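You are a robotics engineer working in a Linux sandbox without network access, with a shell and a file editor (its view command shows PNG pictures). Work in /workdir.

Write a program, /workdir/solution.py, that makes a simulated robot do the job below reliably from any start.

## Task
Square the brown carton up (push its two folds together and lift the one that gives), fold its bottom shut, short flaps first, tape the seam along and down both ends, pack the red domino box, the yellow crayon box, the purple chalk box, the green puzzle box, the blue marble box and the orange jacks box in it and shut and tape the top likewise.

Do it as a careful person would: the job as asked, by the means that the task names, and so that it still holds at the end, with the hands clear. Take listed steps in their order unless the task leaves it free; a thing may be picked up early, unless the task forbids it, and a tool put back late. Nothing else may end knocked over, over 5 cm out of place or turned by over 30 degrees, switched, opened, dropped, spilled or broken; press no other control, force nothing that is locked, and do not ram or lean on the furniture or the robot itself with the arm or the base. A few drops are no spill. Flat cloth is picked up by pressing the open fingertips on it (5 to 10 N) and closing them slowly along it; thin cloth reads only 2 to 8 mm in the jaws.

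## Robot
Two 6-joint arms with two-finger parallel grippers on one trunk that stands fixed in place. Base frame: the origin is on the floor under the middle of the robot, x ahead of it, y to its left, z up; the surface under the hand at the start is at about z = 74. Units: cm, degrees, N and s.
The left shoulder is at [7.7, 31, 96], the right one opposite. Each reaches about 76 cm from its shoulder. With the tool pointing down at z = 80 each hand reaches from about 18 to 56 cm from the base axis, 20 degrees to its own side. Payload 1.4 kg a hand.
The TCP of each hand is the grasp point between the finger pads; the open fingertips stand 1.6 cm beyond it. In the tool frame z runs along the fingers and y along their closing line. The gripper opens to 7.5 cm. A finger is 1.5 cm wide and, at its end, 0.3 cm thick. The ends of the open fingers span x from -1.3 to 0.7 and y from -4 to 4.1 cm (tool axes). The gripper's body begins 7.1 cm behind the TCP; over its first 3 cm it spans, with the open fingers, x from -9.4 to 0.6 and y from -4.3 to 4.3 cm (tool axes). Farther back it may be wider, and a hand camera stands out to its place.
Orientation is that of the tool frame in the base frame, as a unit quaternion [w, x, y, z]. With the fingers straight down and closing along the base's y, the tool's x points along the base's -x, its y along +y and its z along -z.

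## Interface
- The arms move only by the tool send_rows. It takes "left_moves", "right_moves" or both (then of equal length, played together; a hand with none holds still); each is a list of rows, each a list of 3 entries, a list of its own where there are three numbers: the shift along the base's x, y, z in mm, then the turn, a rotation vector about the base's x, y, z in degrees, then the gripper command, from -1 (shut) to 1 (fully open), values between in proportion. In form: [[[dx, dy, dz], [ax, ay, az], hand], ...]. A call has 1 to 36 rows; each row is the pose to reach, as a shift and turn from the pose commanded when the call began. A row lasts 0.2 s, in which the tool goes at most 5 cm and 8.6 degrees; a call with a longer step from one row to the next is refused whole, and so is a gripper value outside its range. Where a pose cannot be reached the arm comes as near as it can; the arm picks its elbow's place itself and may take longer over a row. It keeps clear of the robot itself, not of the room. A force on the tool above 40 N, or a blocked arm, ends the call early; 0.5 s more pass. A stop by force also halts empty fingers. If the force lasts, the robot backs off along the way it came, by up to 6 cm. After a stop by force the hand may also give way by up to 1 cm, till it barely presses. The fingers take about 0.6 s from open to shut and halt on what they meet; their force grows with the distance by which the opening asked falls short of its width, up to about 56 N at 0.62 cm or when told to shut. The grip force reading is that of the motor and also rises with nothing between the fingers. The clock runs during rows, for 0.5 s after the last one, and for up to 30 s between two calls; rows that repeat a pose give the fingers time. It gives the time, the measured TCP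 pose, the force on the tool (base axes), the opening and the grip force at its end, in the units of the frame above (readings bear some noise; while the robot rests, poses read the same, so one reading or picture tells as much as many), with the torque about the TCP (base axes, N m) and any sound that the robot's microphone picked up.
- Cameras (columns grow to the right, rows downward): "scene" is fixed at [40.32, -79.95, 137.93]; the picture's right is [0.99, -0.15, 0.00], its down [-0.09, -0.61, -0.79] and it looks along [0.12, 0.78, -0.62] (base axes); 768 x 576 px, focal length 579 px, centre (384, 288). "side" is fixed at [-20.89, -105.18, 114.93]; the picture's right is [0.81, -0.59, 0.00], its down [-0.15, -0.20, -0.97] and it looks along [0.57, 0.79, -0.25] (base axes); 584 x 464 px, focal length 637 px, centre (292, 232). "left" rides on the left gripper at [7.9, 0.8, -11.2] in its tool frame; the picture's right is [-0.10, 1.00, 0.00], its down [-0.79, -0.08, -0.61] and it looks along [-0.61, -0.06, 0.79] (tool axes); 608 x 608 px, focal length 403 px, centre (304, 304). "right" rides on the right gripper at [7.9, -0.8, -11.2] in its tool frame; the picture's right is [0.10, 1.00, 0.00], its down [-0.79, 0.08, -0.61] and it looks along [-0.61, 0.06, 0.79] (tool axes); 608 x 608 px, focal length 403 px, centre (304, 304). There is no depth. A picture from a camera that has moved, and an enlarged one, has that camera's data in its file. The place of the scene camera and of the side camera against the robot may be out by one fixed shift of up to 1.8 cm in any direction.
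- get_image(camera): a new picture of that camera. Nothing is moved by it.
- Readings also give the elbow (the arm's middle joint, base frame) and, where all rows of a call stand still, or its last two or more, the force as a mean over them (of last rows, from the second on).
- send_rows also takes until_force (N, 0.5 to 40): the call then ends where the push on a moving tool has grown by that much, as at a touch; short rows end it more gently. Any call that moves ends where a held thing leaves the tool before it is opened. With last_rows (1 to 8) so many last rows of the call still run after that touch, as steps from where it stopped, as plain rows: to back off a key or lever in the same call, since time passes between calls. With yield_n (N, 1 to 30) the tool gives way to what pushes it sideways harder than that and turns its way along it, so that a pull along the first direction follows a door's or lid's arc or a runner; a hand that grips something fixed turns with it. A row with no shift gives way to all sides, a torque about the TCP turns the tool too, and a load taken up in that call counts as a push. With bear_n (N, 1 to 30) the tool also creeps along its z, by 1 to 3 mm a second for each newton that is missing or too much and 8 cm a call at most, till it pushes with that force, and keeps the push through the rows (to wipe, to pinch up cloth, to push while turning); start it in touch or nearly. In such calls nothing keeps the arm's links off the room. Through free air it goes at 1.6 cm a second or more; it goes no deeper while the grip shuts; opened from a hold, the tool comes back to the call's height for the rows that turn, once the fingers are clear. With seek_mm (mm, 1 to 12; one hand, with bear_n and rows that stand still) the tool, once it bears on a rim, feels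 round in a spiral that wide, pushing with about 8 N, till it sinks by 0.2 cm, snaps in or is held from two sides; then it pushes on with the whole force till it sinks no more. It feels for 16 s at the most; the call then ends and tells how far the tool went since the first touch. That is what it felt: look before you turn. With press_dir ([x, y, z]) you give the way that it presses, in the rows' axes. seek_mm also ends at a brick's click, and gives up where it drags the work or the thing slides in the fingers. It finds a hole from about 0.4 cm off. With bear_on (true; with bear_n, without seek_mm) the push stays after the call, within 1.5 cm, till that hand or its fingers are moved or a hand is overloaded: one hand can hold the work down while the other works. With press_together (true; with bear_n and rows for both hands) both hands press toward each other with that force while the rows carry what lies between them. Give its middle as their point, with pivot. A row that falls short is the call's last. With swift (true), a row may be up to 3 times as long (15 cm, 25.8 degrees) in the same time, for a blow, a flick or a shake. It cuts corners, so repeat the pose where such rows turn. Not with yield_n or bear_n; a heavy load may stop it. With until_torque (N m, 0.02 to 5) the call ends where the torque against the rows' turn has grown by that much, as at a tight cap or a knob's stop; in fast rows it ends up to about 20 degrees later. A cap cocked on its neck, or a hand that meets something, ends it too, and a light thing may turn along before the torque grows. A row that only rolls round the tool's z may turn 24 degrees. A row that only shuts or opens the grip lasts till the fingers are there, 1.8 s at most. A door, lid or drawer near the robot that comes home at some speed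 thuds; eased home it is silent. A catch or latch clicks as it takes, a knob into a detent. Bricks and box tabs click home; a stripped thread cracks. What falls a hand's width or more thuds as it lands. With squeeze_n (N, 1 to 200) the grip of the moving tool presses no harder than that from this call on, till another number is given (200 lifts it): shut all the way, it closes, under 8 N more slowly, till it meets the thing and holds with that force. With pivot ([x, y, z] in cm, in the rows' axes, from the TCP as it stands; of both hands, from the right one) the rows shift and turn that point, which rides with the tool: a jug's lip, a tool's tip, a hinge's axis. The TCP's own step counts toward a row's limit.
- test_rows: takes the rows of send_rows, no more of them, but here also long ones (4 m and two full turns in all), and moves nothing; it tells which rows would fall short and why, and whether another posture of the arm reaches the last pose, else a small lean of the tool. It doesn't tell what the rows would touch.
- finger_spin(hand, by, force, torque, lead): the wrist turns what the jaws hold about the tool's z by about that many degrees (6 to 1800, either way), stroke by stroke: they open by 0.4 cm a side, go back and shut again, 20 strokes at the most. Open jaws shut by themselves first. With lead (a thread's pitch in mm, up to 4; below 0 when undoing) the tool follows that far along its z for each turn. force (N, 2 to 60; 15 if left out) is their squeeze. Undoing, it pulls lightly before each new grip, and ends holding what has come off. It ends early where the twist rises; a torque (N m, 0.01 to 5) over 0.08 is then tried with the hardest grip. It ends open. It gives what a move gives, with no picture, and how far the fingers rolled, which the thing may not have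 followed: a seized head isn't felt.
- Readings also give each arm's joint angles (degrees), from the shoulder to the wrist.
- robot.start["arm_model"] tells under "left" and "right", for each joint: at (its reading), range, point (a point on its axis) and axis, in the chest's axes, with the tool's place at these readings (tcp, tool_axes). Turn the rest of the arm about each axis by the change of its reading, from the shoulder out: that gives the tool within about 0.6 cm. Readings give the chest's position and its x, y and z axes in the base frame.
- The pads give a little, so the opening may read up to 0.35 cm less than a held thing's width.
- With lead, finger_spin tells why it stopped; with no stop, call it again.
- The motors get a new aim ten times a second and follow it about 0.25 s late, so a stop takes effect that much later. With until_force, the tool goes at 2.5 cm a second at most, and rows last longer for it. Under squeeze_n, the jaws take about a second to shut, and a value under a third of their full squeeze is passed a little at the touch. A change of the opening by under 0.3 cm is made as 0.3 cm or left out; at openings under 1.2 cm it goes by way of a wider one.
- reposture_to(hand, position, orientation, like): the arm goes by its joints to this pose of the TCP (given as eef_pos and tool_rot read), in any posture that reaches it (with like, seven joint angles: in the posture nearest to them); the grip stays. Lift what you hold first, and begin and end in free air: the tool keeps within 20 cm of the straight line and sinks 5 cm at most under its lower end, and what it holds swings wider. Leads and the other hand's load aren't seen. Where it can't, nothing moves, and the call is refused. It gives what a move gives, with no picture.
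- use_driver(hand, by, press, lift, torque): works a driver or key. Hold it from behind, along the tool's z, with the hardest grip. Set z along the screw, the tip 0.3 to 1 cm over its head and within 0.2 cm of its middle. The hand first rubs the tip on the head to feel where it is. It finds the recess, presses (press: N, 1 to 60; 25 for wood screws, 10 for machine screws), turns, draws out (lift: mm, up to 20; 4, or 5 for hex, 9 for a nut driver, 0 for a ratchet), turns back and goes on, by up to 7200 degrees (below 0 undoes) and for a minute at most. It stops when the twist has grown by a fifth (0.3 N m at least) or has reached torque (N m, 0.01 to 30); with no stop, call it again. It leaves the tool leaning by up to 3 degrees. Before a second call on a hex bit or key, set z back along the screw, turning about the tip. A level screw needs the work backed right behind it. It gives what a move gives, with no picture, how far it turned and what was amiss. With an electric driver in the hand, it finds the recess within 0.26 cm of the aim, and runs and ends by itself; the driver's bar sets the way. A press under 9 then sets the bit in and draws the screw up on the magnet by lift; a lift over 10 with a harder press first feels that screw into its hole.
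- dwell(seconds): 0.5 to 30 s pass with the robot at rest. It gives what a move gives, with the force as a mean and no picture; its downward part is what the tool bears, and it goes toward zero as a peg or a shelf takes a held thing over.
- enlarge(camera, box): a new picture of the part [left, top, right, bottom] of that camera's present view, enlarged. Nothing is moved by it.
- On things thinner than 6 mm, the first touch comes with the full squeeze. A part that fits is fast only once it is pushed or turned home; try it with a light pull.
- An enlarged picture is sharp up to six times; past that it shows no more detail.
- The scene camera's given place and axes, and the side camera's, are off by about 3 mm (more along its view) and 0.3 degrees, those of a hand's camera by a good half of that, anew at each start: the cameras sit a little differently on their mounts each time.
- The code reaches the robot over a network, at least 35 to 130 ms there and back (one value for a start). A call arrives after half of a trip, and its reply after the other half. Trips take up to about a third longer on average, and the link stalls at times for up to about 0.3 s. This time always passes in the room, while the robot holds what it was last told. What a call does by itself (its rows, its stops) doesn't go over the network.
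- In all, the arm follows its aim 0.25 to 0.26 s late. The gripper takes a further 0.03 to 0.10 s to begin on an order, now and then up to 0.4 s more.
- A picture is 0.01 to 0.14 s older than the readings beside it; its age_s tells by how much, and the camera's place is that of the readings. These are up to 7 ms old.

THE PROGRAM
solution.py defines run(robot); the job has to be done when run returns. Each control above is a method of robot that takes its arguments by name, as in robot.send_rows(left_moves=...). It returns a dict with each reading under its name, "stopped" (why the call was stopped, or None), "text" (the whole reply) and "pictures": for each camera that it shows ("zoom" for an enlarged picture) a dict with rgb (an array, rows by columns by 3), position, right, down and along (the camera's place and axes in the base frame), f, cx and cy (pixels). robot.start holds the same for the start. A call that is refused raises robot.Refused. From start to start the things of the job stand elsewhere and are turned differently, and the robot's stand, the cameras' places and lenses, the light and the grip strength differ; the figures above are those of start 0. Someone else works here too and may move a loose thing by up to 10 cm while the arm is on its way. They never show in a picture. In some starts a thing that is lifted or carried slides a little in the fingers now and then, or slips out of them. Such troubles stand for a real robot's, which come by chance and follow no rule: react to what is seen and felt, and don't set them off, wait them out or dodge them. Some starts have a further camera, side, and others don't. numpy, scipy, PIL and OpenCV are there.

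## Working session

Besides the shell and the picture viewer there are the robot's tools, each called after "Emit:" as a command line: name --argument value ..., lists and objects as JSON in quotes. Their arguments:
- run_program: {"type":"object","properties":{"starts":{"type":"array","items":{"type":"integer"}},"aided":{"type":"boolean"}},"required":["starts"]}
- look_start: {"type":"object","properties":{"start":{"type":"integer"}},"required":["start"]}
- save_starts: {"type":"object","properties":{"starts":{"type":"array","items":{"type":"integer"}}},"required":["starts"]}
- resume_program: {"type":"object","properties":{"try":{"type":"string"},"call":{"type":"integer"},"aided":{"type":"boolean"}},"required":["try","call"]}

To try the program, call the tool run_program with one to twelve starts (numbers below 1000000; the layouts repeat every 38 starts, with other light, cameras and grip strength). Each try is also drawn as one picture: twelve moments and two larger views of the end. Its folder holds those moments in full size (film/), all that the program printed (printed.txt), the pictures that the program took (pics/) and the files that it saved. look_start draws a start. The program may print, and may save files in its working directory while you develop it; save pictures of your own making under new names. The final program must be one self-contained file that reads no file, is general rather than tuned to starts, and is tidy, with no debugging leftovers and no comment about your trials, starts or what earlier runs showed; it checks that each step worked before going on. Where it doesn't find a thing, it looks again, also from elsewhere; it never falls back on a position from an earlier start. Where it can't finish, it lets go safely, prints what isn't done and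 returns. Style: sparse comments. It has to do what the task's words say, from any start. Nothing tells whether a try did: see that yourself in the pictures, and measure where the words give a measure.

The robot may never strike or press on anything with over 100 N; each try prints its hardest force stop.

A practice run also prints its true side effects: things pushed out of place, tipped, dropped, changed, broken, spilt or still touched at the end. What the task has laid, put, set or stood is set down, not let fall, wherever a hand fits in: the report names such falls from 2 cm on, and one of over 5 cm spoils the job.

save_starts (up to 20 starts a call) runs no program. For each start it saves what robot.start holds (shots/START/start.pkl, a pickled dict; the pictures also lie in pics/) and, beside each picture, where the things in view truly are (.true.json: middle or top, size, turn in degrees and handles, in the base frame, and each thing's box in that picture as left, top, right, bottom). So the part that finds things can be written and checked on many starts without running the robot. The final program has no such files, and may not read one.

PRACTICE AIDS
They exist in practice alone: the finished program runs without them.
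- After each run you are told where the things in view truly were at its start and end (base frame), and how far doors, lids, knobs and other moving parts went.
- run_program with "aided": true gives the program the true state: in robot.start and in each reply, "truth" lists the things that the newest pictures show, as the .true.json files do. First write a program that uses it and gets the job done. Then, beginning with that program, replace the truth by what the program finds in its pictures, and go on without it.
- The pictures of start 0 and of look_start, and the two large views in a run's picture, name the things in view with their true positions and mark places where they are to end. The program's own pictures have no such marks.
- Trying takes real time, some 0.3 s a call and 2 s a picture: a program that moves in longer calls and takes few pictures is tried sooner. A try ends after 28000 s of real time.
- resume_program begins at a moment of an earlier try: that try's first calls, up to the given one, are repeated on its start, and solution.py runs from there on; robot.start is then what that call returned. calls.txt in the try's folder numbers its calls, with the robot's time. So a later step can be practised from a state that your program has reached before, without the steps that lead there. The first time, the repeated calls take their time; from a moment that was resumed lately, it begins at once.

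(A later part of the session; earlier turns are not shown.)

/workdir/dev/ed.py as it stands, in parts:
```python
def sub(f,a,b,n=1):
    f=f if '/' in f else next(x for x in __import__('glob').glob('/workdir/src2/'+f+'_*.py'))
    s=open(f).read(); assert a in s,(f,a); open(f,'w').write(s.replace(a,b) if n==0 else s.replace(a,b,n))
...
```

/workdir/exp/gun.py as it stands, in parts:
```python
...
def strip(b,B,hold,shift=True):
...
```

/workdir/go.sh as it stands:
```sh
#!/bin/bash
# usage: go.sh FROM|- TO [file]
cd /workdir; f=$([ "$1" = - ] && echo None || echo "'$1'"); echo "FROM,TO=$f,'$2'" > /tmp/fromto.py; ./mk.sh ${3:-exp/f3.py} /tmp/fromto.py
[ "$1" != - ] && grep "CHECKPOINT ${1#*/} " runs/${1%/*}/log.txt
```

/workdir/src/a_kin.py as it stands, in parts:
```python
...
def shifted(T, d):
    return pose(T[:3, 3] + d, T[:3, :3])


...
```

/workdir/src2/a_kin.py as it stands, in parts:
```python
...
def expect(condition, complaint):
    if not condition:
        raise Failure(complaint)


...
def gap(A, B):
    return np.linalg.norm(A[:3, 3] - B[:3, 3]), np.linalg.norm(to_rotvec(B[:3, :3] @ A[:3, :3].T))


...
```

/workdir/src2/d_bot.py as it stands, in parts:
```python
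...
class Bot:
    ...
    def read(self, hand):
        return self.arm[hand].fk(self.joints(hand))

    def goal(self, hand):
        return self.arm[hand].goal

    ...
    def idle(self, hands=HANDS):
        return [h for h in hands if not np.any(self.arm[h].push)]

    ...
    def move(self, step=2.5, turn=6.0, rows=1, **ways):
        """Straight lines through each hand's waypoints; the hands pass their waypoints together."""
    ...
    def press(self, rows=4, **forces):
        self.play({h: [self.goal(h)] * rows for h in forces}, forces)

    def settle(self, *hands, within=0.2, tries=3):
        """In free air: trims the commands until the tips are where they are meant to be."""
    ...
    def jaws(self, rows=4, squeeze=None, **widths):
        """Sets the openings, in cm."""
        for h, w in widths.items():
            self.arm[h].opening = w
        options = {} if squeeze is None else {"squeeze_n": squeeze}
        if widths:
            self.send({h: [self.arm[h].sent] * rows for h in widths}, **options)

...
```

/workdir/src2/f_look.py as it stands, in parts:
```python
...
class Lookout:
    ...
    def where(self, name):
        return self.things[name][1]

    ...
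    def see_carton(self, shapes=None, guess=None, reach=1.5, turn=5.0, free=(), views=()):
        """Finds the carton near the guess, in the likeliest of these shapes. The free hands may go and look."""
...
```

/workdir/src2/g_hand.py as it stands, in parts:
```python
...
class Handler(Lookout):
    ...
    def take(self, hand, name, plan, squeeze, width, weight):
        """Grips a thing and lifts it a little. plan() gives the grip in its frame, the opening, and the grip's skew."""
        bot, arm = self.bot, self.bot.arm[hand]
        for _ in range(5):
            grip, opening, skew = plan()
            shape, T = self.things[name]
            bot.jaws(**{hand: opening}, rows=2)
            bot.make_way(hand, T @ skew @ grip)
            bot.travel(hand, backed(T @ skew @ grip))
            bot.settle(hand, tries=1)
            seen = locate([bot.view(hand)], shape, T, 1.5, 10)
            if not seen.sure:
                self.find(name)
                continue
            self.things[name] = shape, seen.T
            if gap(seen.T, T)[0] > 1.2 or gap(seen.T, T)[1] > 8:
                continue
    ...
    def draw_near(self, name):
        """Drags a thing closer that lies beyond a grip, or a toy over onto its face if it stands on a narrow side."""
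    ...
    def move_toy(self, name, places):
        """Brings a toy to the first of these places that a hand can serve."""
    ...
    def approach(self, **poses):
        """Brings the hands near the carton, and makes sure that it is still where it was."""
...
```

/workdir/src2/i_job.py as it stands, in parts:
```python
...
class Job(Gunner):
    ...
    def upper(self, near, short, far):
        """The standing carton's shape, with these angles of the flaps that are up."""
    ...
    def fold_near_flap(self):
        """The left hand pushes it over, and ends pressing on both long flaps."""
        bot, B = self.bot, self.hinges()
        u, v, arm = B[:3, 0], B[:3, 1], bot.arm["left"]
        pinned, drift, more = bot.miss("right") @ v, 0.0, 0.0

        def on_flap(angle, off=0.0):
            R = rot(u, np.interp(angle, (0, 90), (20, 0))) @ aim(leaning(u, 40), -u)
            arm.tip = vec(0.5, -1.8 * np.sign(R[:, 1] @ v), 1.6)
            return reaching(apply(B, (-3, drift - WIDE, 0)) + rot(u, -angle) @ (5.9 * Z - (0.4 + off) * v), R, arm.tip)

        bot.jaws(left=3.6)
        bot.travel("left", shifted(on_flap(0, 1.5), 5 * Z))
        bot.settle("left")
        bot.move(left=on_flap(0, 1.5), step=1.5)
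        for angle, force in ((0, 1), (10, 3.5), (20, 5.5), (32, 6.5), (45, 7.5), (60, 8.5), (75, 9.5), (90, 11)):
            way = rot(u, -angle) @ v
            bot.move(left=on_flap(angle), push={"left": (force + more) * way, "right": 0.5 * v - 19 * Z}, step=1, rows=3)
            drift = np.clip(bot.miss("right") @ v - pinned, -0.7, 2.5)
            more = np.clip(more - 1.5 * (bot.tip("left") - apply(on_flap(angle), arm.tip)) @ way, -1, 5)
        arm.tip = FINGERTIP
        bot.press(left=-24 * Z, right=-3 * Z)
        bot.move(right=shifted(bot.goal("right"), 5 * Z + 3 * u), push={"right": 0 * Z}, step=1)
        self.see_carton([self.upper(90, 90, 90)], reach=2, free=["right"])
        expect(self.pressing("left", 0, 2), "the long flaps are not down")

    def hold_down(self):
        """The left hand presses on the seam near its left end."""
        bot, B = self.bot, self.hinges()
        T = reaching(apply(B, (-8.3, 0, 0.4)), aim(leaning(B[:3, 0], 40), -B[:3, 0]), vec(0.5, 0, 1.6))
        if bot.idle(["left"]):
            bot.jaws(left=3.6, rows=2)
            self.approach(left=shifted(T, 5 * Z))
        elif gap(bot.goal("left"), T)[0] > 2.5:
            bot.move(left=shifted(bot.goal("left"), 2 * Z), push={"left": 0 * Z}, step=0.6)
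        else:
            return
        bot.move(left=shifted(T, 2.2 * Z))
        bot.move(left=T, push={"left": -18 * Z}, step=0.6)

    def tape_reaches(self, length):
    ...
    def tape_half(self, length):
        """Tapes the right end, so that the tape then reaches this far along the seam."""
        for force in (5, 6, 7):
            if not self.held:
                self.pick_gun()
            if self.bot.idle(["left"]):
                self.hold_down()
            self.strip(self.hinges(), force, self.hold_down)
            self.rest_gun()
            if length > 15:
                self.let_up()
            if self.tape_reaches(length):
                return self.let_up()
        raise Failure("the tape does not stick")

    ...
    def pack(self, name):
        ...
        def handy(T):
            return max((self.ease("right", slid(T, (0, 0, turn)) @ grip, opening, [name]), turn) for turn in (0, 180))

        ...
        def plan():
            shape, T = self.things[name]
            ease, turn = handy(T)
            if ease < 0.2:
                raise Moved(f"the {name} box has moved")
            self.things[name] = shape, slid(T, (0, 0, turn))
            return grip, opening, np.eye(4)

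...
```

```bash
cd /workdir && cat src2/f_look.py src2/e_cal.py; cat exp/dev2.py exp/f3.py
```

```text
# ---------------------------------------------------------------- finding things

# the colour that gives a thing away, its height and the size of its patch
MARKS = {"carton": ("card", 0.5, 20), "gun": ("tape", 4, 8), **{c: (c, 0.7 * s[2], 4) for c, s in TOYS.items()}}
BENCH = np.array([(x, y, TABLE + 2) for x in (32, 44, 56) for y in range(-50, 40, 12)], float)


class Lookout:
    """Knows where the things are."""

    def __init__(self, robot):
        self.bot = Bot(robot)
        self.things, self.held, self.table_views, self.zones = self.bot.obstacles, {}, [], []
        self.table = self.gun_home = None

    def where(self, name):
        return self.things[name][1]

    def corners(self, name):
        shape, T = self.things[name]
        return apply(T, shape.corners)

    def glance(self, hand, target, away=34.0, side=None, steep=65):
        """A view of the target from the hand's camera, or None if the arm cannot get one."""
        bot, arm, choices = self.bot, self.bot.arm[hand], []
        home = unit((arm.base - target) * (1, 1, 0) if side is None else side)
        for rise, bearing, far in product((75, 60, 45, 33), (0, 17, -17, 35, -35), (1, 1.3)):
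            side = rot(Z, bearing) @ home
            T = watching(target, target + far * away * (side * cosd(rise) + Z * sind(rise)), side)
            q, margin = arm.ik(T)
            if margin > 5 and bot.room(hand, q) > 4:
                choices.append((abs(rise - steep) + abs(bearing) / 3 + 50 * far, T))
        if not choices:
            return None
        bot.travel(hand, min(choices, key=lambda c: c[0])[1])
        return bot.view(hand)

    def patches(self, view, name):
        """Where the view shows the thing's colour, other than on what is known."""
        others = [(s, T) for n, (s, T) in self.things.items() if n in ("gun", "sign") and n != name]
        return [p for p in spots(view, *MARKS[name], 4) if all(s.clearance(apply(inv(T), p + 2 * Z)) >= 1 for s, T in others)
                and (name == "carton" or self.table is None or self.table.inset([p]) > (-4 if name in TOYS else -12))]

    def scan(self, view, name, shapes):
        """The best sighting of the thing among the patches of its colour, or None."""
        reach, found = 2 + MARKS[name][2] / 3, []
        view.cover(TRUNK, 0.5)
        for p, shape, yaw in product(self.patches(view, name), shapes, range(0, 180 if name in TOYS else 360, 90)):
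            seen = locate([view], shape, placed(*p[:2], yaw), reach + 2 * (shape in FALLEN_GUNS), 45)
            if self.table is None and name == "carton":
                # the camera's height is not yet known well
                seen = Sighting([view], shape, seen.T, move=floated, doubt=(3, 3, 30, 0.3))
                seen.T[2, 3] = TABLE
            if seen.sure and (name != "gun" or seen.shown > 0.65):
                found.append(seen)
        return max(found, key=lambda s: s.merit, default=None)

    def sweep(self, hands, near):
        """Views of the table: the scene camera's, then the hands', nearest first."""
        self.bot.stand_back(BENCH if near is None else near + 6 * np.vstack([np.eye(3), -np.eye(3)[:2]]))
        yield self.bot.view("scene", vec(46, 8, TABLE) if near is None else near, 32)
        yield self.bot.view("scene")
        targets = [(h, vec(x, y * self.bot.arm[h].side, TABLE)) for h in hands for y in (15, 55, 35, -5, 72) for x in (42, 62)]
        if near is not None:
            targets = [(hands[0], near)] + sorted(targets, key=lambda t: np.linalg.norm(t[1] - near))
        for hand, target in targets:
            self.bot.stand_back(target[None], [OTHER[hand]])
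            view = self.bot.idle([hand]) and self.glance(hand, target)
            if view:
                yield view

    def search(self, name, shapes, hands=HANDS):
        near, tried = self.where(name)[:3, 3] if name in self.things else None, []
        self.bot.jaws(**{h: 0 for h in self.bot.idle() if h not in self.held}, rows=2)
        for view in self.sweep(hands, near):
            seen = self.scan(view, name, shapes)
            for p in self.patches(view, name)[:2] if view.camera in HANDS else []:
                if not seen and all(np.linalg.norm(p - q) > 6 for q in tried):
                    tried.append(p)
                    closer = self.glance(view.camera, p + 4 * Z, 40)
                    seen = closer and self.scan(closer, name, shapes)
            if seen:
                self.things[name] = seen.shape, seen.T
                return
        raise Failure(f"the {name} is not to be found")

    def see_carton(self, shapes=None, guess=None, reach=1.5, turn=5.0, free=(), views=()):
        """Finds the carton near the guess, in the likeliest of these shapes. The free hands may go and look."""
        bot = self.bot
        shapes, guess = shapes or [self.things["carton"][0]], self.where("carton") if guess is None else guess
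        middle = guess[:3, 3] + shapes[0].middle * Z
        bot.stand_back(apply(guess, shapes[0].corners[::3]), free)
        views = [bot.view("scene", middle, 21 + reach), *views]

        def best(reach, turn):
            return max((locate(views, shape, guess, reach, turn) for shape in shapes), key=lambda s: s.merit)

        seen = best(reach, turn)
        if not seen.sure or seen.share < 0.8 or seen.doubt > 0.15:
            idle = [h for h in bot.idle() if all(v.camera != h for v in views)]
            views += filter(None, (self.glance(h, middle, 40) if h in free else bot.view(h) for h in idle))
            seen = best(reach, turn)
        if not seen.fair or seen.merit < 0.8:
            views[0] = bot.view("scene", middle, 36)
            near, far = best(reach, turn), best(14, 60)
            if far.fair and (not seen.fair or far.merit > near.merit + 0.1):
                seen = far
        expect(seen.fair, "the carton is not to be seen as it should be")
        self.things["carton"] = seen.shape, seen.T
        return views

    def calibrate(self):
        """Takes the flat carton as a target, to learn where the hands and the cameras truly are."""
        bot = self.bot

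        def fit(view):
            view.cover(TRUNK, 0.5)
            spread = resect(view, FLAT, T, 2 if view.camera == "scene" else 6)
            view.shrink()
            return view, spread

        for _ in range(3):
            self.search("carton", [FLAT])
            bot.stand_back(self.corners("carton")[::3])
            T = self.where("carton")
            fits = [fit(bot.view("scene", T[:3, 3], 26))]
            sign = locate([bot.view("scene")], SIGN, pose(T[:3, 3] + 24 * X), 26, 45)
            if sign.sure:
                self.things["sign"] = SIGN, sign.T
            for hand in HANDS:
                for U in viewpoints(bot, hand, T[:3, 3], 8):
                    bot.make_way(hand, U)
                    bot.travel(hand, U)
                    fits.append(fit(bot.view(hand)))
                bot.stand_back(self.corners("carton")[::3], [hand])
            fits.append(fit(bot.view("scene", T[:3, 3], 26)))
            views, fits = [v for v, _ in fits], [(v, cov) for v, cov in fits if cov is not None]
            expect(len(fits) > 3, "the cameras do not show the carton where it was found")
            T, misfit = adjust(bot, fits, T)
            good = [v.camera for (v, _), m in zip(fits, misfit) if m < 6]
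            if good.count("scene") == 2 and min(good.count(h) for h in HANDS) >= 5:
                break
        else:
            raise Failure("the cameras and the arms do not agree")
        for h, arm in bot.arm.items():
            arm.goal, arm.turning = bot.read(h), bot.joints(h)
        for view in views:
            view.T = bot.lens(view)
        self.things["carton"], self.table_views = (FLAT, T), views[::2]

    def survey(self):
        bot = self.bot
        bot.stand_back(BENCH)
        whole, close = bot.view("scene"), bot.view("scene", vec(48, 14, TABLE), 30)
        if "sign" in self.things:
            self.things["sign"] = SIGN, locate([whole], SIGN, self.where("sign"), 4, 4).T
        right = [v for v in (self.glance("right", vec(x, y, TABLE), 40) for x, y in ((58, -58), (38, -62))) if v]
        left = [v for v in (self.glance("left", vec(x, 20, TABLE), 40) for x in (54, 38)) if v]
        self.table = bot.table = Tabletop(self.table_views + [whole] + right + left)
        for name, views in [("gun", right + [whole])] + [(colour, [close, *left, whole]) for colour in TOYS]:
            shape = GUN if name == "gun" else toy(name, TOYS[name])
            seen = max(filter(None, (self.scan(v, name, [shape]) for v in views)), key=lambda s: s.evidence, default=None)
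            if seen:
                self.things[name] = shape, seen.T
            else:
                self.search(name, [shape], HANDS[::-1] if name == "gun" else HANDS)
        self.gun_home = self.where("gun")


# ---------------------------------------------------------------- calibration

FLAT = carton(0, wall=2)
ARM_DOUBT = vec(0.6, 0.6, 0.6, 2.5, 2.5, 2.5, 0.9, 0.9, 0.9, 0.15, 0.15, 0.15, 0.2, 0.2, 0.2)
SCENE_DOUBT = vec(1.0, 1.0, 1.0, 0.3, 0.3, 0.3)


def difference(A, B):
    D = inv(A) @ B
    return np.concatenate([D[:3, 3], to_rotvec(D[:3, :3])])


def resect(view, shape, T, swing):
    """Fits the view's camera to a thing at T. Returns the fit's covariance, or None if the thing isn't there."""
    sight = T[:3, 3] - view.T[:3, 3]
    steps = int(max(4.5, np.radians(swing) * np.linalg.norm(sight)) / 0.75)
    grid = 0.75 * np.arange(-steps, steps + 1)
    shifts = (grid[:, None, None] * view.T[:3, 0] + grid[:, None] * view.T[:3, 1]).reshape(-1, 3)
    rolls = np.arange(-(swing // 2), swing // 2 + 1) * 2.0
    scores = np.array([view.agreement(shape, turned(T, rot(sight, r), T[:3, 3]), shifts, 0.8)[0] for r in rolls])
    i, k = np.unravel_index(scores.argmax(), scores.shape)
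    R = from_rotvec(np.degrees(np.cross(unit(sight), unit(sight + shifts[k])))) @ rot(sight, rolls[i])
    start, x = pose(view.T[:3, 3], R.T @ view.T[:3, :3]), np.zeros(6)
    scale = np.linalg.norm(sight) / view.f
    for reach in (1.2, 0.8, 0.5, 0.3, 0.2, 0.15):
        view.T = nudged(start, x)
        p, at, normal, count = view.edges(shape, T, reach)

        def misses(x):
            return ((view.project(apply(T, p), nudged(start, x)) - at) * normal).sum(1) * scale

        x, H = robust_fit(misses, x, reach / 2.5, vec(5, 5, 5, 30, 30, 30))
    view.T = nudged(start, x)
    good = (np.abs(misses(x)) < 0.1).sum()
    return 0.15 ** 2 * np.linalg.inv(H) if good > max(45, 0.5 * count) else None


def viewpoints(bot, hand, target, count):
    """Poses from which the hand sees the target, with joint angles as unlike as can be."""
    arm, random, found = bot.arm[hand], np.random.default_rng(0), []
    for tried in range(5000):
        eye = target + random.uniform((-28, -28, 24), (14, 28, 44))
        T = watching(target, eye, random.normal(size=3))
        q, margin = arm.ik(T)
        if margin > 10 and abs(q[4] - 90) < 60 and arm.balls(q)[:, 2].min() > TABLE + 12 and T[0, 3] < 58:
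            if arm.chain(q)[3][0] > 20 and bot.room(hand, q) > (6 if tried < 1500 else 3.5):
                found.append(q)
        if len(found) >= (90 if tried < 1500 else 25):
            break
    if len(found) < count:
        raise Failure(f"the {hand} hand cannot get a look at the carton")
    found = np.array(found)
    chosen = [found[found[:, 5].argmin()]]
    while len(chosen) < count:
        apart = np.linalg.norm((found[:, None] - chosen) * (1.5, 1, 1, 1, 1, 0.6), axis=2).min(1)
        chosen.append(found[apart.argmax()])
    return [arm.fk(q) for q in sorted(chosen, key=lambda q: q[5])]


def adjust(bot, fits, T):
    """Finds the errors of arms and cameras from views fitted to a thing at T; gives its pose and the views' misfits."""
    slack = {True: vec(0.1, 0.1, 0.1, 0.16, 0.16, 0.16), False: vec(0.05, 0.05, 0.05, 0.02, 0.02, 0.02)}
    weights = [np.linalg.inv(np.linalg.cholesky(cov + np.diag(slack[v.camera in HANDS] ** 2))) for v, cov in fits]
    doubt = np.concatenate([(5, 5, 10), SCENE_DOUBT, ARM_DOUBT, ARM_DOUBT])

    def misfits(x):
        bot.scene_error = x[3:9]
        for arm, part in zip(bot.arm.values(), x[9:].reshape(2, -1)):
            arm.offset, arm.shift, arm.mount = np.split(part, (6, 9))
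        moved = T @ inv(slid(T, x))
        return np.array([w @ difference(v.T, moved @ bot.lens(v)) for (v, _), w in zip(fits, weights)])

    x = least_squares(lambda x: np.concatenate([misfits(x).ravel(), x / doubt]), 0 * doubt, x_scale=doubt,
                      loss="soft_l1", f_scale=2.0, max_nfev=25).x
    return slid(T, x), np.linalg.norm(misfits(x), axis=1)

# ---- development helpers
import json, pickle, time, os, traceback
np.set_printoptions(precision=2, suppress=True, linewidth=200)
_LOG = open('log.txt', 'a'); _TR = open('trace.txt', 'a'); _JL = open('joints.pk', 'ab'); DRY = False; _J = [None]; _N = [0]; _T = {}; _T0 = time.time()
def log(*a):
    print(*a, file=_LOG, flush=True)
def origin(skip=()):
    skip=(*skip,'creep')
    fs = [f for f in traceback.extract_stack() if f.filename.endswith('solution.py') and not f.name.startswith(('_', '<', 'origin')) and f.name not in skip]
    return '>'.join(f'{f.name}:{f.lineno}' for f in fs[-2:])
class Counter:
    def __init__(self, robot, n=0):
        self._r, self.n, self.start, self.Refused = robot, n, robot.start, robot.Refused
    def __getattr__(self, name):
        f = getattr(self._r, name)
        def g(**k):
            self.n += 1; r = f(**k)
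            if not DRY and name in ('send_rows', 'dwell') and _J[0]:
                b = _J[0].bot; old, b.last = b.last, r
                pickle.dump((self.n, name, k, {h: (a.nominal.ik(a.sent)[0], b.joints(h), a.way.copy(), a.trim.copy(), a.push.copy(), a.weight, r[h+"_contact_force"], r["stopped"]) for h, a in b.arm.items()}), _JL); _JL.flush(); b.last = old
            if r.get('truth') and r.get('pictures'): _T.update({t['name']: dict(t, n=self.n) for t in r['truth']})
            return r
        return g
class _P(pickle.Pickler):
    def persistent_id(self, o):
        if isinstance(o, type) and globals().get(o.__name__) is o and o.__module__ == Bot.__module__: return o.__name__
        if isinstance(o, Counter): return 'robot'
class _U(pickle.Unpickler):
    def persistent_load(self, k): return self.robot if k == 'robot' else globals()[k]
def checkpoint(j, name):
    if DRY: log('#', name); return
    with open(name + '.ck', 'wb') as f: _P(f).dump((j.bot.robot.n, _N[0], j))
    log(f'CHECKPOINT {name} call {j.bot.robot.n} t {j.bot.last["clock"]} real {time.time()-_T0:.0f}')
def begin(robot, ck=None):
    rob = Counter(robot)
    if ck is None: _J[0] = Job(rob)
    else:
        u = _U(open('/workdir/runs/' + ck + '.ck', 'rb')); u.robot = rob; rob.n, _N[0], _J[0] = u.load()
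        for a in _J[0].bot.arm.values(): a.__dict__.setdefault('lag', np.array([-STICTION, STICTION]))
    return _J[0]
def fresh(): return {k: t for k, t in _T.items() if t['n'] >= _J[0].bot.robot.n - 3}
def flaps(T): return {''.join(w[0] for w in k.split()[2:]): t['now'] for k, t in T.items() if k.startswith('brown carton') and 'now' in t}
def cshort(T=None):
    T = fresh() if T is None else T; f = flaps(T); c = T.get('brown carton'); w = f.get('lw', f.get('rw', 180 - f['bw'] if 'bw' in f else None))
    return (f"{c['centre']} yaw {c['yaw']} tilt {c['tilt']}" if c else '-') + f' wall {w} ' + ' '.join(f'{k}={v:.0f}' for k, v in sorted(f.items()) if k.endswith('f') and abs(v) > 2)
def keep(v, tag):
    _N[0] += 1; name = f's{_N[0]:03d}_{tag}_{v.camera}'; cv2.imwrite(name + '.png', v.raw[..., ::-1]); j = _J[0]
    with open(name + '.pk', 'wb') as f: _P(f).dump(dict(T=v.T, f=v.f, c=v.centre, free=np.packbits(v.free > .5), gains=j.bot.gains.get(v.camera), things={k: t for k, t in j.things.items()}, truth=fresh(), camera=v.camera))
_view = Bot.view
def _viewed(self, camera, around=None, radius=0.0, picture=None):
    picture = picture or self.picture(camera, around, radius); v = _view(self, camera, picture=picture); v.raw = picture['rgb']
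    if not DRY: keep(v, origin(('view', 'glance', 'sweep', 'snap')).split('>')[-1].split(':')[0])
    return v
Bot.view = _viewed
def snap(tag='', cam='side', around=None, r=24):
    j = _J[0]; b = j.bot
    if DRY: return
    if cam == 'side' and not hasattr(b, 'side'):
        try: b.side = b.robot.get_image(camera='side')['pictures']['side']
        except Exception: b.side = None
    if cam == 'side' and b.side is None: cam = 'scene'
    around = j.where('carton')[:3, 3] + 11 * Z if around is None else np.asarray(around, float)
    if cam == 'side':
        old, b.scene = b.scene, b.side; whole = View(b.side, camera_pose(b.side)); b.scene = old
        H, W = whole.free.shape; s = whole.f * r / np.linalg.norm(around - whole.T[:3, 3]); uv = whole.project(around)
        p = b.robot.enlarge(camera='side', box=[int(c) for c in (max(0, uv[0] - s * 4 / 3), max(0, uv[1] - s), min(W, uv[0] + s * 4 / 3), min(H, uv[1] + s))])['pictures']['zoom']
    else: p = b.picture(cam, around, r)
    _N[0] += 1; cv2.imwrite(f's{_N[0]:03d}_{tag}_snap.png', p['rgb'][..., ::-1]); log('  TRUE', tag, cshort())
def brief(tag, hands=HANDS):
    b = _J[0].bot; log(f"  {tag} " + ' | '.join(f"{h[0]} {b.tip(h).round(1)} e{b.miss(h).round(1)} w{b.width(h)}" for h in hands))
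def show(T): return f'({T[0,3]:.1f},{T[1,3]:.1f},{yaw_of(T):.0f})'
_send = Bot.send
def _sent(self, rows, opening=None, **o):
    why = _send(self, rows, opening, **o)
    if not DRY:
        print(self.robot.n, origin(('play', 'move', 'press')), *[f"{h[0]} {self.tip(h).round(1)} e{self.miss(h).round(1)} r{gap(self.read(h), self.goal(h))[1]:.0f} w{self.width(h)}" + (f" p{self.arm[h].push.round(0)}" if np.any(self.arm[h].push) else '') for h in HANDS if h in rows or np.any(self.arm[h].push)], *[l for l in self.last['text'].splitlines() if l.startswith('heard')], file=_TR, flush=True)
    if why: log('  !! STOP', origin(('play', 'move', 'press', 'settle', 'travel')), why[:130])
    return why
Bot.send = _sent
_play = Bot.play
def _played(self, poses, push=None, **o):
    for h, path in poses.items():
        ms = [self.arm[h].ik(T) for T in path]; i = int(np.argmin([m[1] for m in ms]))
        if ms[i][1] < -1: log('  !! REACH', origin(('play', 'move', 'press', 'settle')), h, path[i][:3, 3], ms[i][0].round(0), round(ms[i][1], 1))
    return _play(self, poses, push, **o)
Bot.play = _played
_see = Lookout.see_carton
def _seen(self, shapes=None, guess=None, *a, **k):
    g = self.where('carton') if guess is None else guess; views = _see(self, shapes, guess, *a, **k); sh, T = self.things['carton']
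    if not DRY:
        s = Sighting(views, sh, T, (.2,)); log(f'  see {origin(("see_carton",))} {show(g)}->{show(T)} r{sh.roll} w{sh.wall} n{s.count} sh{s.share:.2f} sc{s.score:.2f} v{len(views)} |', cshort())
    return views
Lookout.see_carton = _seen
_adjust = adjust
def adjust(bot, fits, T):
    U, m = _adjust(bot, fits, T); log('  cal', ''.join(v.camera[0] for v, _ in fits), m.round(0).astype(int), show(U), bot.arm['left'].offset.round(1), bot.arm['right'].offset.round(1)); return U, m
def true_of(name):
    return next((t for k, t in _T.items() if k.startswith(name if name != 'gun' else 'red tape gun') and (name == 'gun' or k.endswith('box'))), None)
def report(j):
    out = []
    for k, (s, T) in j.things.items():
        t = true_of(k) if k in TOYS or k == 'gun' else None
        if t and k == 'gun': T = T @ pose((-4.0, -.8, 0))
        out.append(f'{k}{show(T)}' + (f'e{(T[:2,3]-t["centre"][:2]).round(1)}{wrap(yaw_of(T)-t["yaw"],180):.0f}' if t else ''))
    log('  ', ' '.join(out))
_Failure_init = Failure.__init__
def _failing(self, *a):
    _Failure_init(self, *a); log('  !! FAIL', origin(('expect', 'play', 'move', 'press', 'settle')), str(a[0])[:100] if a else '')
Failure.__init__ = _failing
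_run = run
def run(robot):
    try: main(robot)
    except Exception as e:
        log('ABORT', repr(e)[:200], [(f.name, f.lineno) for f in traceback.extract_tb(e.__traceback__)][1:])
        if not DRY and 'carton' in _J[0].things: snap('abort', r=30)
def watch(fn, every=1, split=0, r=24):
    """after each move made by the function fn: log the truth and keep a picture"""
    old = Bot.move; k = [0]
    def move(self, *a, **o):
        hands = [h for h in HANDS if h in o]; line = sys._getframe(1).f_lineno
        if sys._getframe(1).f_code.co_name != fn: return old(self, *a, **o)
        parts = [o]
        if split and all(isinstance(o[h], list) for h in hands): parts = [{**o, **{h: o[h][i] for h in hands}} for i in range(len(o[hands[0]]))]
        elif split and not any(isinstance(o[h], list) for h in hands) and any(np.any(self.arm[h].push) for h in hands):
            n = max(1, int(max(gap(self.goal(h), o[h])[0] for h in hands) / split)); parts = [{**o, **{h: blend(self.goal(h), o[h], (i + 1) / n) for h in hands}} for i in range(n)]
        for p in parts:
            old(self, *a, **p)
            if not DRY and any(np.any(self.arm[h].push) for h in HANDS):
                k[0] += 1
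                if k[0] % every == 0: snap(f'{fn}{line}', r=r); brief('    ')
    Bot.move = move
import sys
def watch2(fn, r=26, parts=3):
    """after each move made by fn (lists of waypoints in a few parts): log the truth and keep a picture"""
    old = Bot.move
    def move(self, *a, **o):
        if sys._getframe(1).f_code.co_name != fn or DRY: return old(self, *a, **o)
        hands = [h for h in HANDS if h in o]; n = max(len(o[h]) if isinstance(o[h], list) else 1 for h in hands)
        for ix in np.array_split(np.arange(n), min(parts, n)):
            old(self, *a, **{**o, **{h: [o[h][i] for i in ix] for h in hands if isinstance(o[h], list)}})
            snap(f'{fn}{sys._getframe(1).f_lineno}', r=r); brief('    ', hands)
    Bot.move = move

_tape_seen = Gunner.tape_seen
def _tseen(self, B, view):
    r = [6, 22] if DRY else _tape_seen(self, B, view); log('  tape', np.round(r, 1), 'rips', self.bot.heard.count('rip'), 'snap' in self.bot.heard); return r
Gunner.tape_seen = _tseen
_held = Gunner.see_gun_held
def _hseen(self):
    if DRY: return
    a = self.bot.arm['right']; g = a.grip; _held(self); G = self.bot.read('right') @ inv(a.grip); t = true_of('gun')
    log('  held', difference(g, a.grip).round(1), 'mid', apply(G, (-4, -.8, 2.9)).round(1), 'tilt %.0f' % np.degrees(np.arccos(G[2, 2])), t and (t['centre'], t['tilt']))
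Gunner.see_gun_held = _hseen
def toys(j, n):
    t = true_of(n)
    if t: log('  TOY', n, apply(inv(j.where('carton')), t['centre']).round(1), round(wrap(t['yaw'] - yaw_of(j.where('carton')), 180)), t['tilt'])
def upgrade(j):
    j.bot.table=j.table
    if hasattr(j,'spot'): j.__dict__.setdefault('landing', j.spot + (0, 0.8 * (j.spot[0] - 43)))
    sh=j.things['carton'][0]; sh.__dict__.setdefault('limp', sh.roll<=0 and sh.roll>-180 and max(sh.flaps)<45)
    return j
_up=upgrade
def upgrade(j):
    _up(j); sh,T=j.things.get('gun',(None,None))
    if sh is not None: j.things['gun']=next((s for s in FALLEN_GUNS if s.roll==getattr(sh,'roll',0)),GUN),T
    return j
def resync(j, n):
    """for a resume from a call between checkpoints"""
    b=j.bot; b.last=b.robot.start; b.robot.n=n
    for h,a in b.arm.items(): a.sent,a.goal,a.push,a.trim,a.opening,a.adrift,a.turning=b.reported(h),b.read(h),0*Z,np.zeros(6),b.width(h),True,b.joints(h)
def go_on(j,frm,to):
    steps=dict(zip(NAMES,j.steps()))
    for name in NAMES[NAMES.index(frm)+1:NAMES.index(to)+1]:
        j.persist(steps[name][1])
        if name in ('survey','room','end'): report(j)
        if name in TOYS: toys(j,name)
        checkpoint(j,name)
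    if to=='end': j.leave(); log('DONE')
NAMES=['cal','survey','room','square','stand','half','turned','taped','upright',*TOYS,'half2','turned2','taped2','end']
_srch=Lookout.search
def _search(self,name,*a,**k):
    _srch(self,name,*a,**k); t=true_of(name); log('  found',name,getattr(self.things[name][0],'roll',''),show(self.where(name)),t and (t['centre'],t['yaw'],t['tilt']))
Lookout.search=_search
_persist=Job.persist
def _persisting(self,step,*a):
    def loud(f):
        def g(*a):
            try: return f(*a)
            except Failure: raise
            except Exception as e:
                log('  !! FAIL CRASH',repr(e)[:150],[(f.name,f.lineno) for f in traceback.extract_tb(e.__traceback__)][-4:]); raise
        return g
    self.recover=loud(lambda:Job.recover(self))
    try: return _persist(self,loud(step),*a)
    finally: del self.recover
Job.persist=_persisting
_resume=Bot.resume
def _resumed(self,why,rows):
    m={h:self.miss(h).round(1) for h in HANDS}; ok=_resume(self,why,rows)
    if 'blocked' in why: log('  !! RESUME',ok,origin(('play','move','press','settle','travel','send')),why[:30],m,{h:self.miss(h).round(1) for h in HANDS})
    return ok
Bot.resume=_resumed
NAMES=['cal','survey','room','square','stand','half','turned','taped','upright',*TOYS,'half2','turned2','taped2','end']
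def main(robot):
    j=begin(robot,FROM); FROM and upgrade(j); steps=dict(zip(NAMES,j.steps())); name=FROM and FROM.split('/')[1]
    if FROM: j.held={h:(*t,None,5.5)[:4] for h,t in j.held.items()}; sh=j.things['carton'][0]; j.things['carton']=(UPRIGHT if sh.roll==90 and name in ('upright','back',*TOYS) else sh),j.where('carton'); sh.__dict__.setdefault('flaps',(0,0,0))
    for name in NAMES[NAMES.index({'back':'orange'}.get(name,name))+1 if FROM else 0:NAMES.index(TO)+1]:
        j.persist(steps[name][1])
        if name in ('survey','room','end'): report(j)
        if name in TOYS: toys(j,name)
        if name=='room': log('  spot',j.spot)
        checkpoint(j,name)
    if TO=='end': j.leave(); log('DONE')
```

```bash
cd /workdir && cat dev/ed.py && python3 - <<'EOF'
exec(open('dev/ed.py').read())
sub('i','''            bot.jaws(left=3.6, rows=2)
            self.approach(left=shifted(T, 5 * Z))
        elif gap(bot.goal("left"), T)[0] > 2.5:
            bot.move(left=shifted(bot.goal("left"), 2 * Z), push={"left": 0 * Z}, step=0.6)
        else:
            return
        bot.move(left=shifted(T, 2.2 * Z))
        bot.move(left=T, push={"left": -18 * Z}, step=0.6)
''','''            bot.jaws(left=6.5, rows=2)
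            self.approach(left=shifted(T, 7 * Z))
            bot.settle("left")
            bot.move(left=shifted(T, 2.2 * Z), push={"left": -4 * Z}, step=1)
        elif gap(bot.goal("left"), T)[0] > 2.5:
            bot.move(left=shifted(bot.goal("left"), 2 * Z), push={"left": 0 * Z}, step=0.6)
            bot.move(left=shifted(T, 2.2 * Z))
        else:
            return
        bot.move(left=T, push={"left": -18 * Z}, opening={"left": 3.6}, step=0.6)
''')
sub('i','''            if self.bot.idle(["left"]):
                self.hold_down()
            self.strip(''','''            if self.bot.idle(["left"]):
                self.hold_down()
                if length < 15:
                    self.see_carton([self.upper(*state) for state in ((90, 90, 90), (40, 90, 90), (90, 90, 40))], reach=2)
                    expect(min(self.things["carton"][0].flaps) == 90, "the long flaps are not down")
            self.strip(''')
sub('i','bot.press(left=-24 * Z, right=-3 * Z)','bot.press(left=-22 * Z, right=-3 * Z)')
sub('i','''            ease, turn = handy(T)
            if ease < 0.2:''','''            ease, turn = handy(T)
            if ease < 0.2 or shape.size != size:''')
sub('i','''        for _ in range(3):
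            if self.things[name][0].size != size:
                self.draw_near(name)
        expect(self.things[name][0].size == size, f"the {name} box does not lie flat")
        if handy(self.where(name))[0] < 0.6:
            self.move_toy(name, places)
''','''        for _ in range(5):
            if self.things[name][0].size != size:
                self.draw_near(name)
            elif handy(self.where(name))[0] < 0.6:
                self.move_toy(name, places)
''')
EOF
./go.sh - end; cat src2/c_things.py; cat mk.sh dry.sh
```

```text
def sub(f,a,b,n=1):
    f=f if '/' in f else next(x for x in __import__('glob').glob('/workdir/src2/'+f+'_*.py'))
    s=open(f).read(); assert a in s,(f,a); open(f,'w').write(s.replace(a,b) if n==0 else s.replace(a,b,n))
def between(f,a,b,new):
    f=f if '/' in f else next(x for x in __import__('glob').glob('/workdir/src2/'+f+'_*.py'))
    s=open(f).read(); i=s.index(a); k=s.index(b,i+1) if b else len(s); open(f,'w').write(s[:i]+new+s[k:])
built


# ---------------------------------------------------------------- the things

LONG, WIDE, BOARD, FLAP, HINGE = 11.0, 7.5, 0.35, 7.62, 4.57


def panels(wall, bottom, top, frame):
    """The carton's boards. In the frame, at its middle, x runs along the long walls and y to its top."""
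    lean, parts = WIDE * vec(cosd(wall), 0, sind(wall)), []
    folds = [-LONG * X - lean, LONG * X - lean, LONG * X + lean, -LONG * X + lean]
    for i in range(4):
        a, b = folds[i], folds[(i + 1) % 4]
        half, hinge = np.linalg.norm(b - a) / 2, HINGE - BOARD * (i % 2)
        T = frame @ pose((a + b) / 2, np.column_stack([unit(b - a), Y, np.cross(unit(b - a), Y)]))
        parts.append(block((-half, half), (-hinge, hinge), (-BOARD, 0), "card", T))
        for end, angle in ((-1, bottom[i]), (1, top[i])):
            if angle is not None:
                F = T @ pose((0, end * hinge, -BOARD / 2), rot(X, end * angle))
                parts.append(block((0.25 - half, half - 0.25), (0, end * FLAP), (-BOARD / 2, BOARD / 2), "card", F))
    return parts


OPEN, SHUT = (0, 0, 0, 0), (90, 90, 90, 90)


@lru_cache(maxsize=None)
def carton(roll, wall=90, bottom=OPEN, top=OPEN):
    """The carton on the table, rolled about its length: 0 on a long wall, -90 bottom up, 90 upright."""
    frame = pose(R=rot(X, roll))
    low = min(part.corners[:, 2].min() for part in panels(wall, bottom, top, frame))
    shape = Shape(panels(wall, bottom, top, shifted(frame, -low * Z)), 1.0)
    shape.middle, shape.roll, shape.wall, shape.flaps, shape.limp = -low, roll, wall, (0, 0, 0), max(bottom) < 45
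    return shape


TOYS = {"red": (10, 4.8, 3.4), "yellow": (9.2, 5.2, 2.2), "purple": (8.5, 4.5, 2.6),
        "green": (7.5, 5.5, 3.6), "blue": (7, 5, 3.6), "orange": (6.2, 4.4, 3.0)}


@lru_cache(maxsize=None)
def toy(colour, size):
    shape = Shape([block((-size[0] / 2, size[0] / 2), (-size[1] / 2, size[1] / 2), (0, size[2]), colour)], 0.6)
    shape.size = size
    return shape


ROLLER, HANDLE = vec(10.9, -6.1, 3.2), vec(-8.6, -3.0, 2.3)


def gun_parts(T):
    return [disc((0, 0), 5.4, (0.8, 5.6), "tape", T), disc((0, 0), 3.65, (5.5, 5.65), "red", T),
            block((-18.8, -5.8), (-4.1, -1.9), (1.7, 4.1), "red", T), disc(ROLLER, 1.2, (0.8, 5.6), "black", T)]


@lru_cache(maxsize=None)
def tape_gun(roll=0, pitch=0):
    """The tape gun on the table, rolled about its handle; at 0 it lies on its plate."""
    frame = pose(R=rot(Y, -pitch) @ rot(X, roll))
    low = min(part.corners[:, 2].min() for part in gun_parts(frame) if len(part.corners) > 8) - 0.8 * (abs(roll) < 60) * cosd(roll)
    frame = shifted(frame, -apply(frame, 3.2 * Z) * (1, 1, 0) - low * Z)
    shape = Shape(gun_parts(frame), 0.7)
    shape.frame, shape.roll = frame, roll
    return shape


GUN, FALLEN_GUNS = tape_gun(), [tape_gun(-90, 22.4), tape_gun(-90, 31), tape_gun(90, 6), tape_gun(180)]
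SIGN = Shape([block((0, 0.4), (-21.1, 21.1), (0, 30.1), "white", pose(R=rot(Y, 30)))], 1.5)
#!/bin/bash
# usage: mk.sh exp/file.py  -> solution.py = src2/*.py + dev2 + file
cd /workdir; cat src2/*.py exp/dev2.py "$@" > solution.py; python3 -m py_compile solution.py && echo built
#!/bin/bash
cd /workdir; python3 dev/dry.py "$@" 2>&1 | grep -Ev "ROOM .* -(0\.[0-9]|1\.[0-4])$" | cut -c1-210 | awk '/^[0-9]+:/{printf "\n%s %s ",$1,($0 ~ /\{.+\}/)?substr($0,index($0,"{")):""; next}{gsub(/  !! /,""); printf "| %s ",substr($0,1,130)}' | cut -c1-330; echo
```

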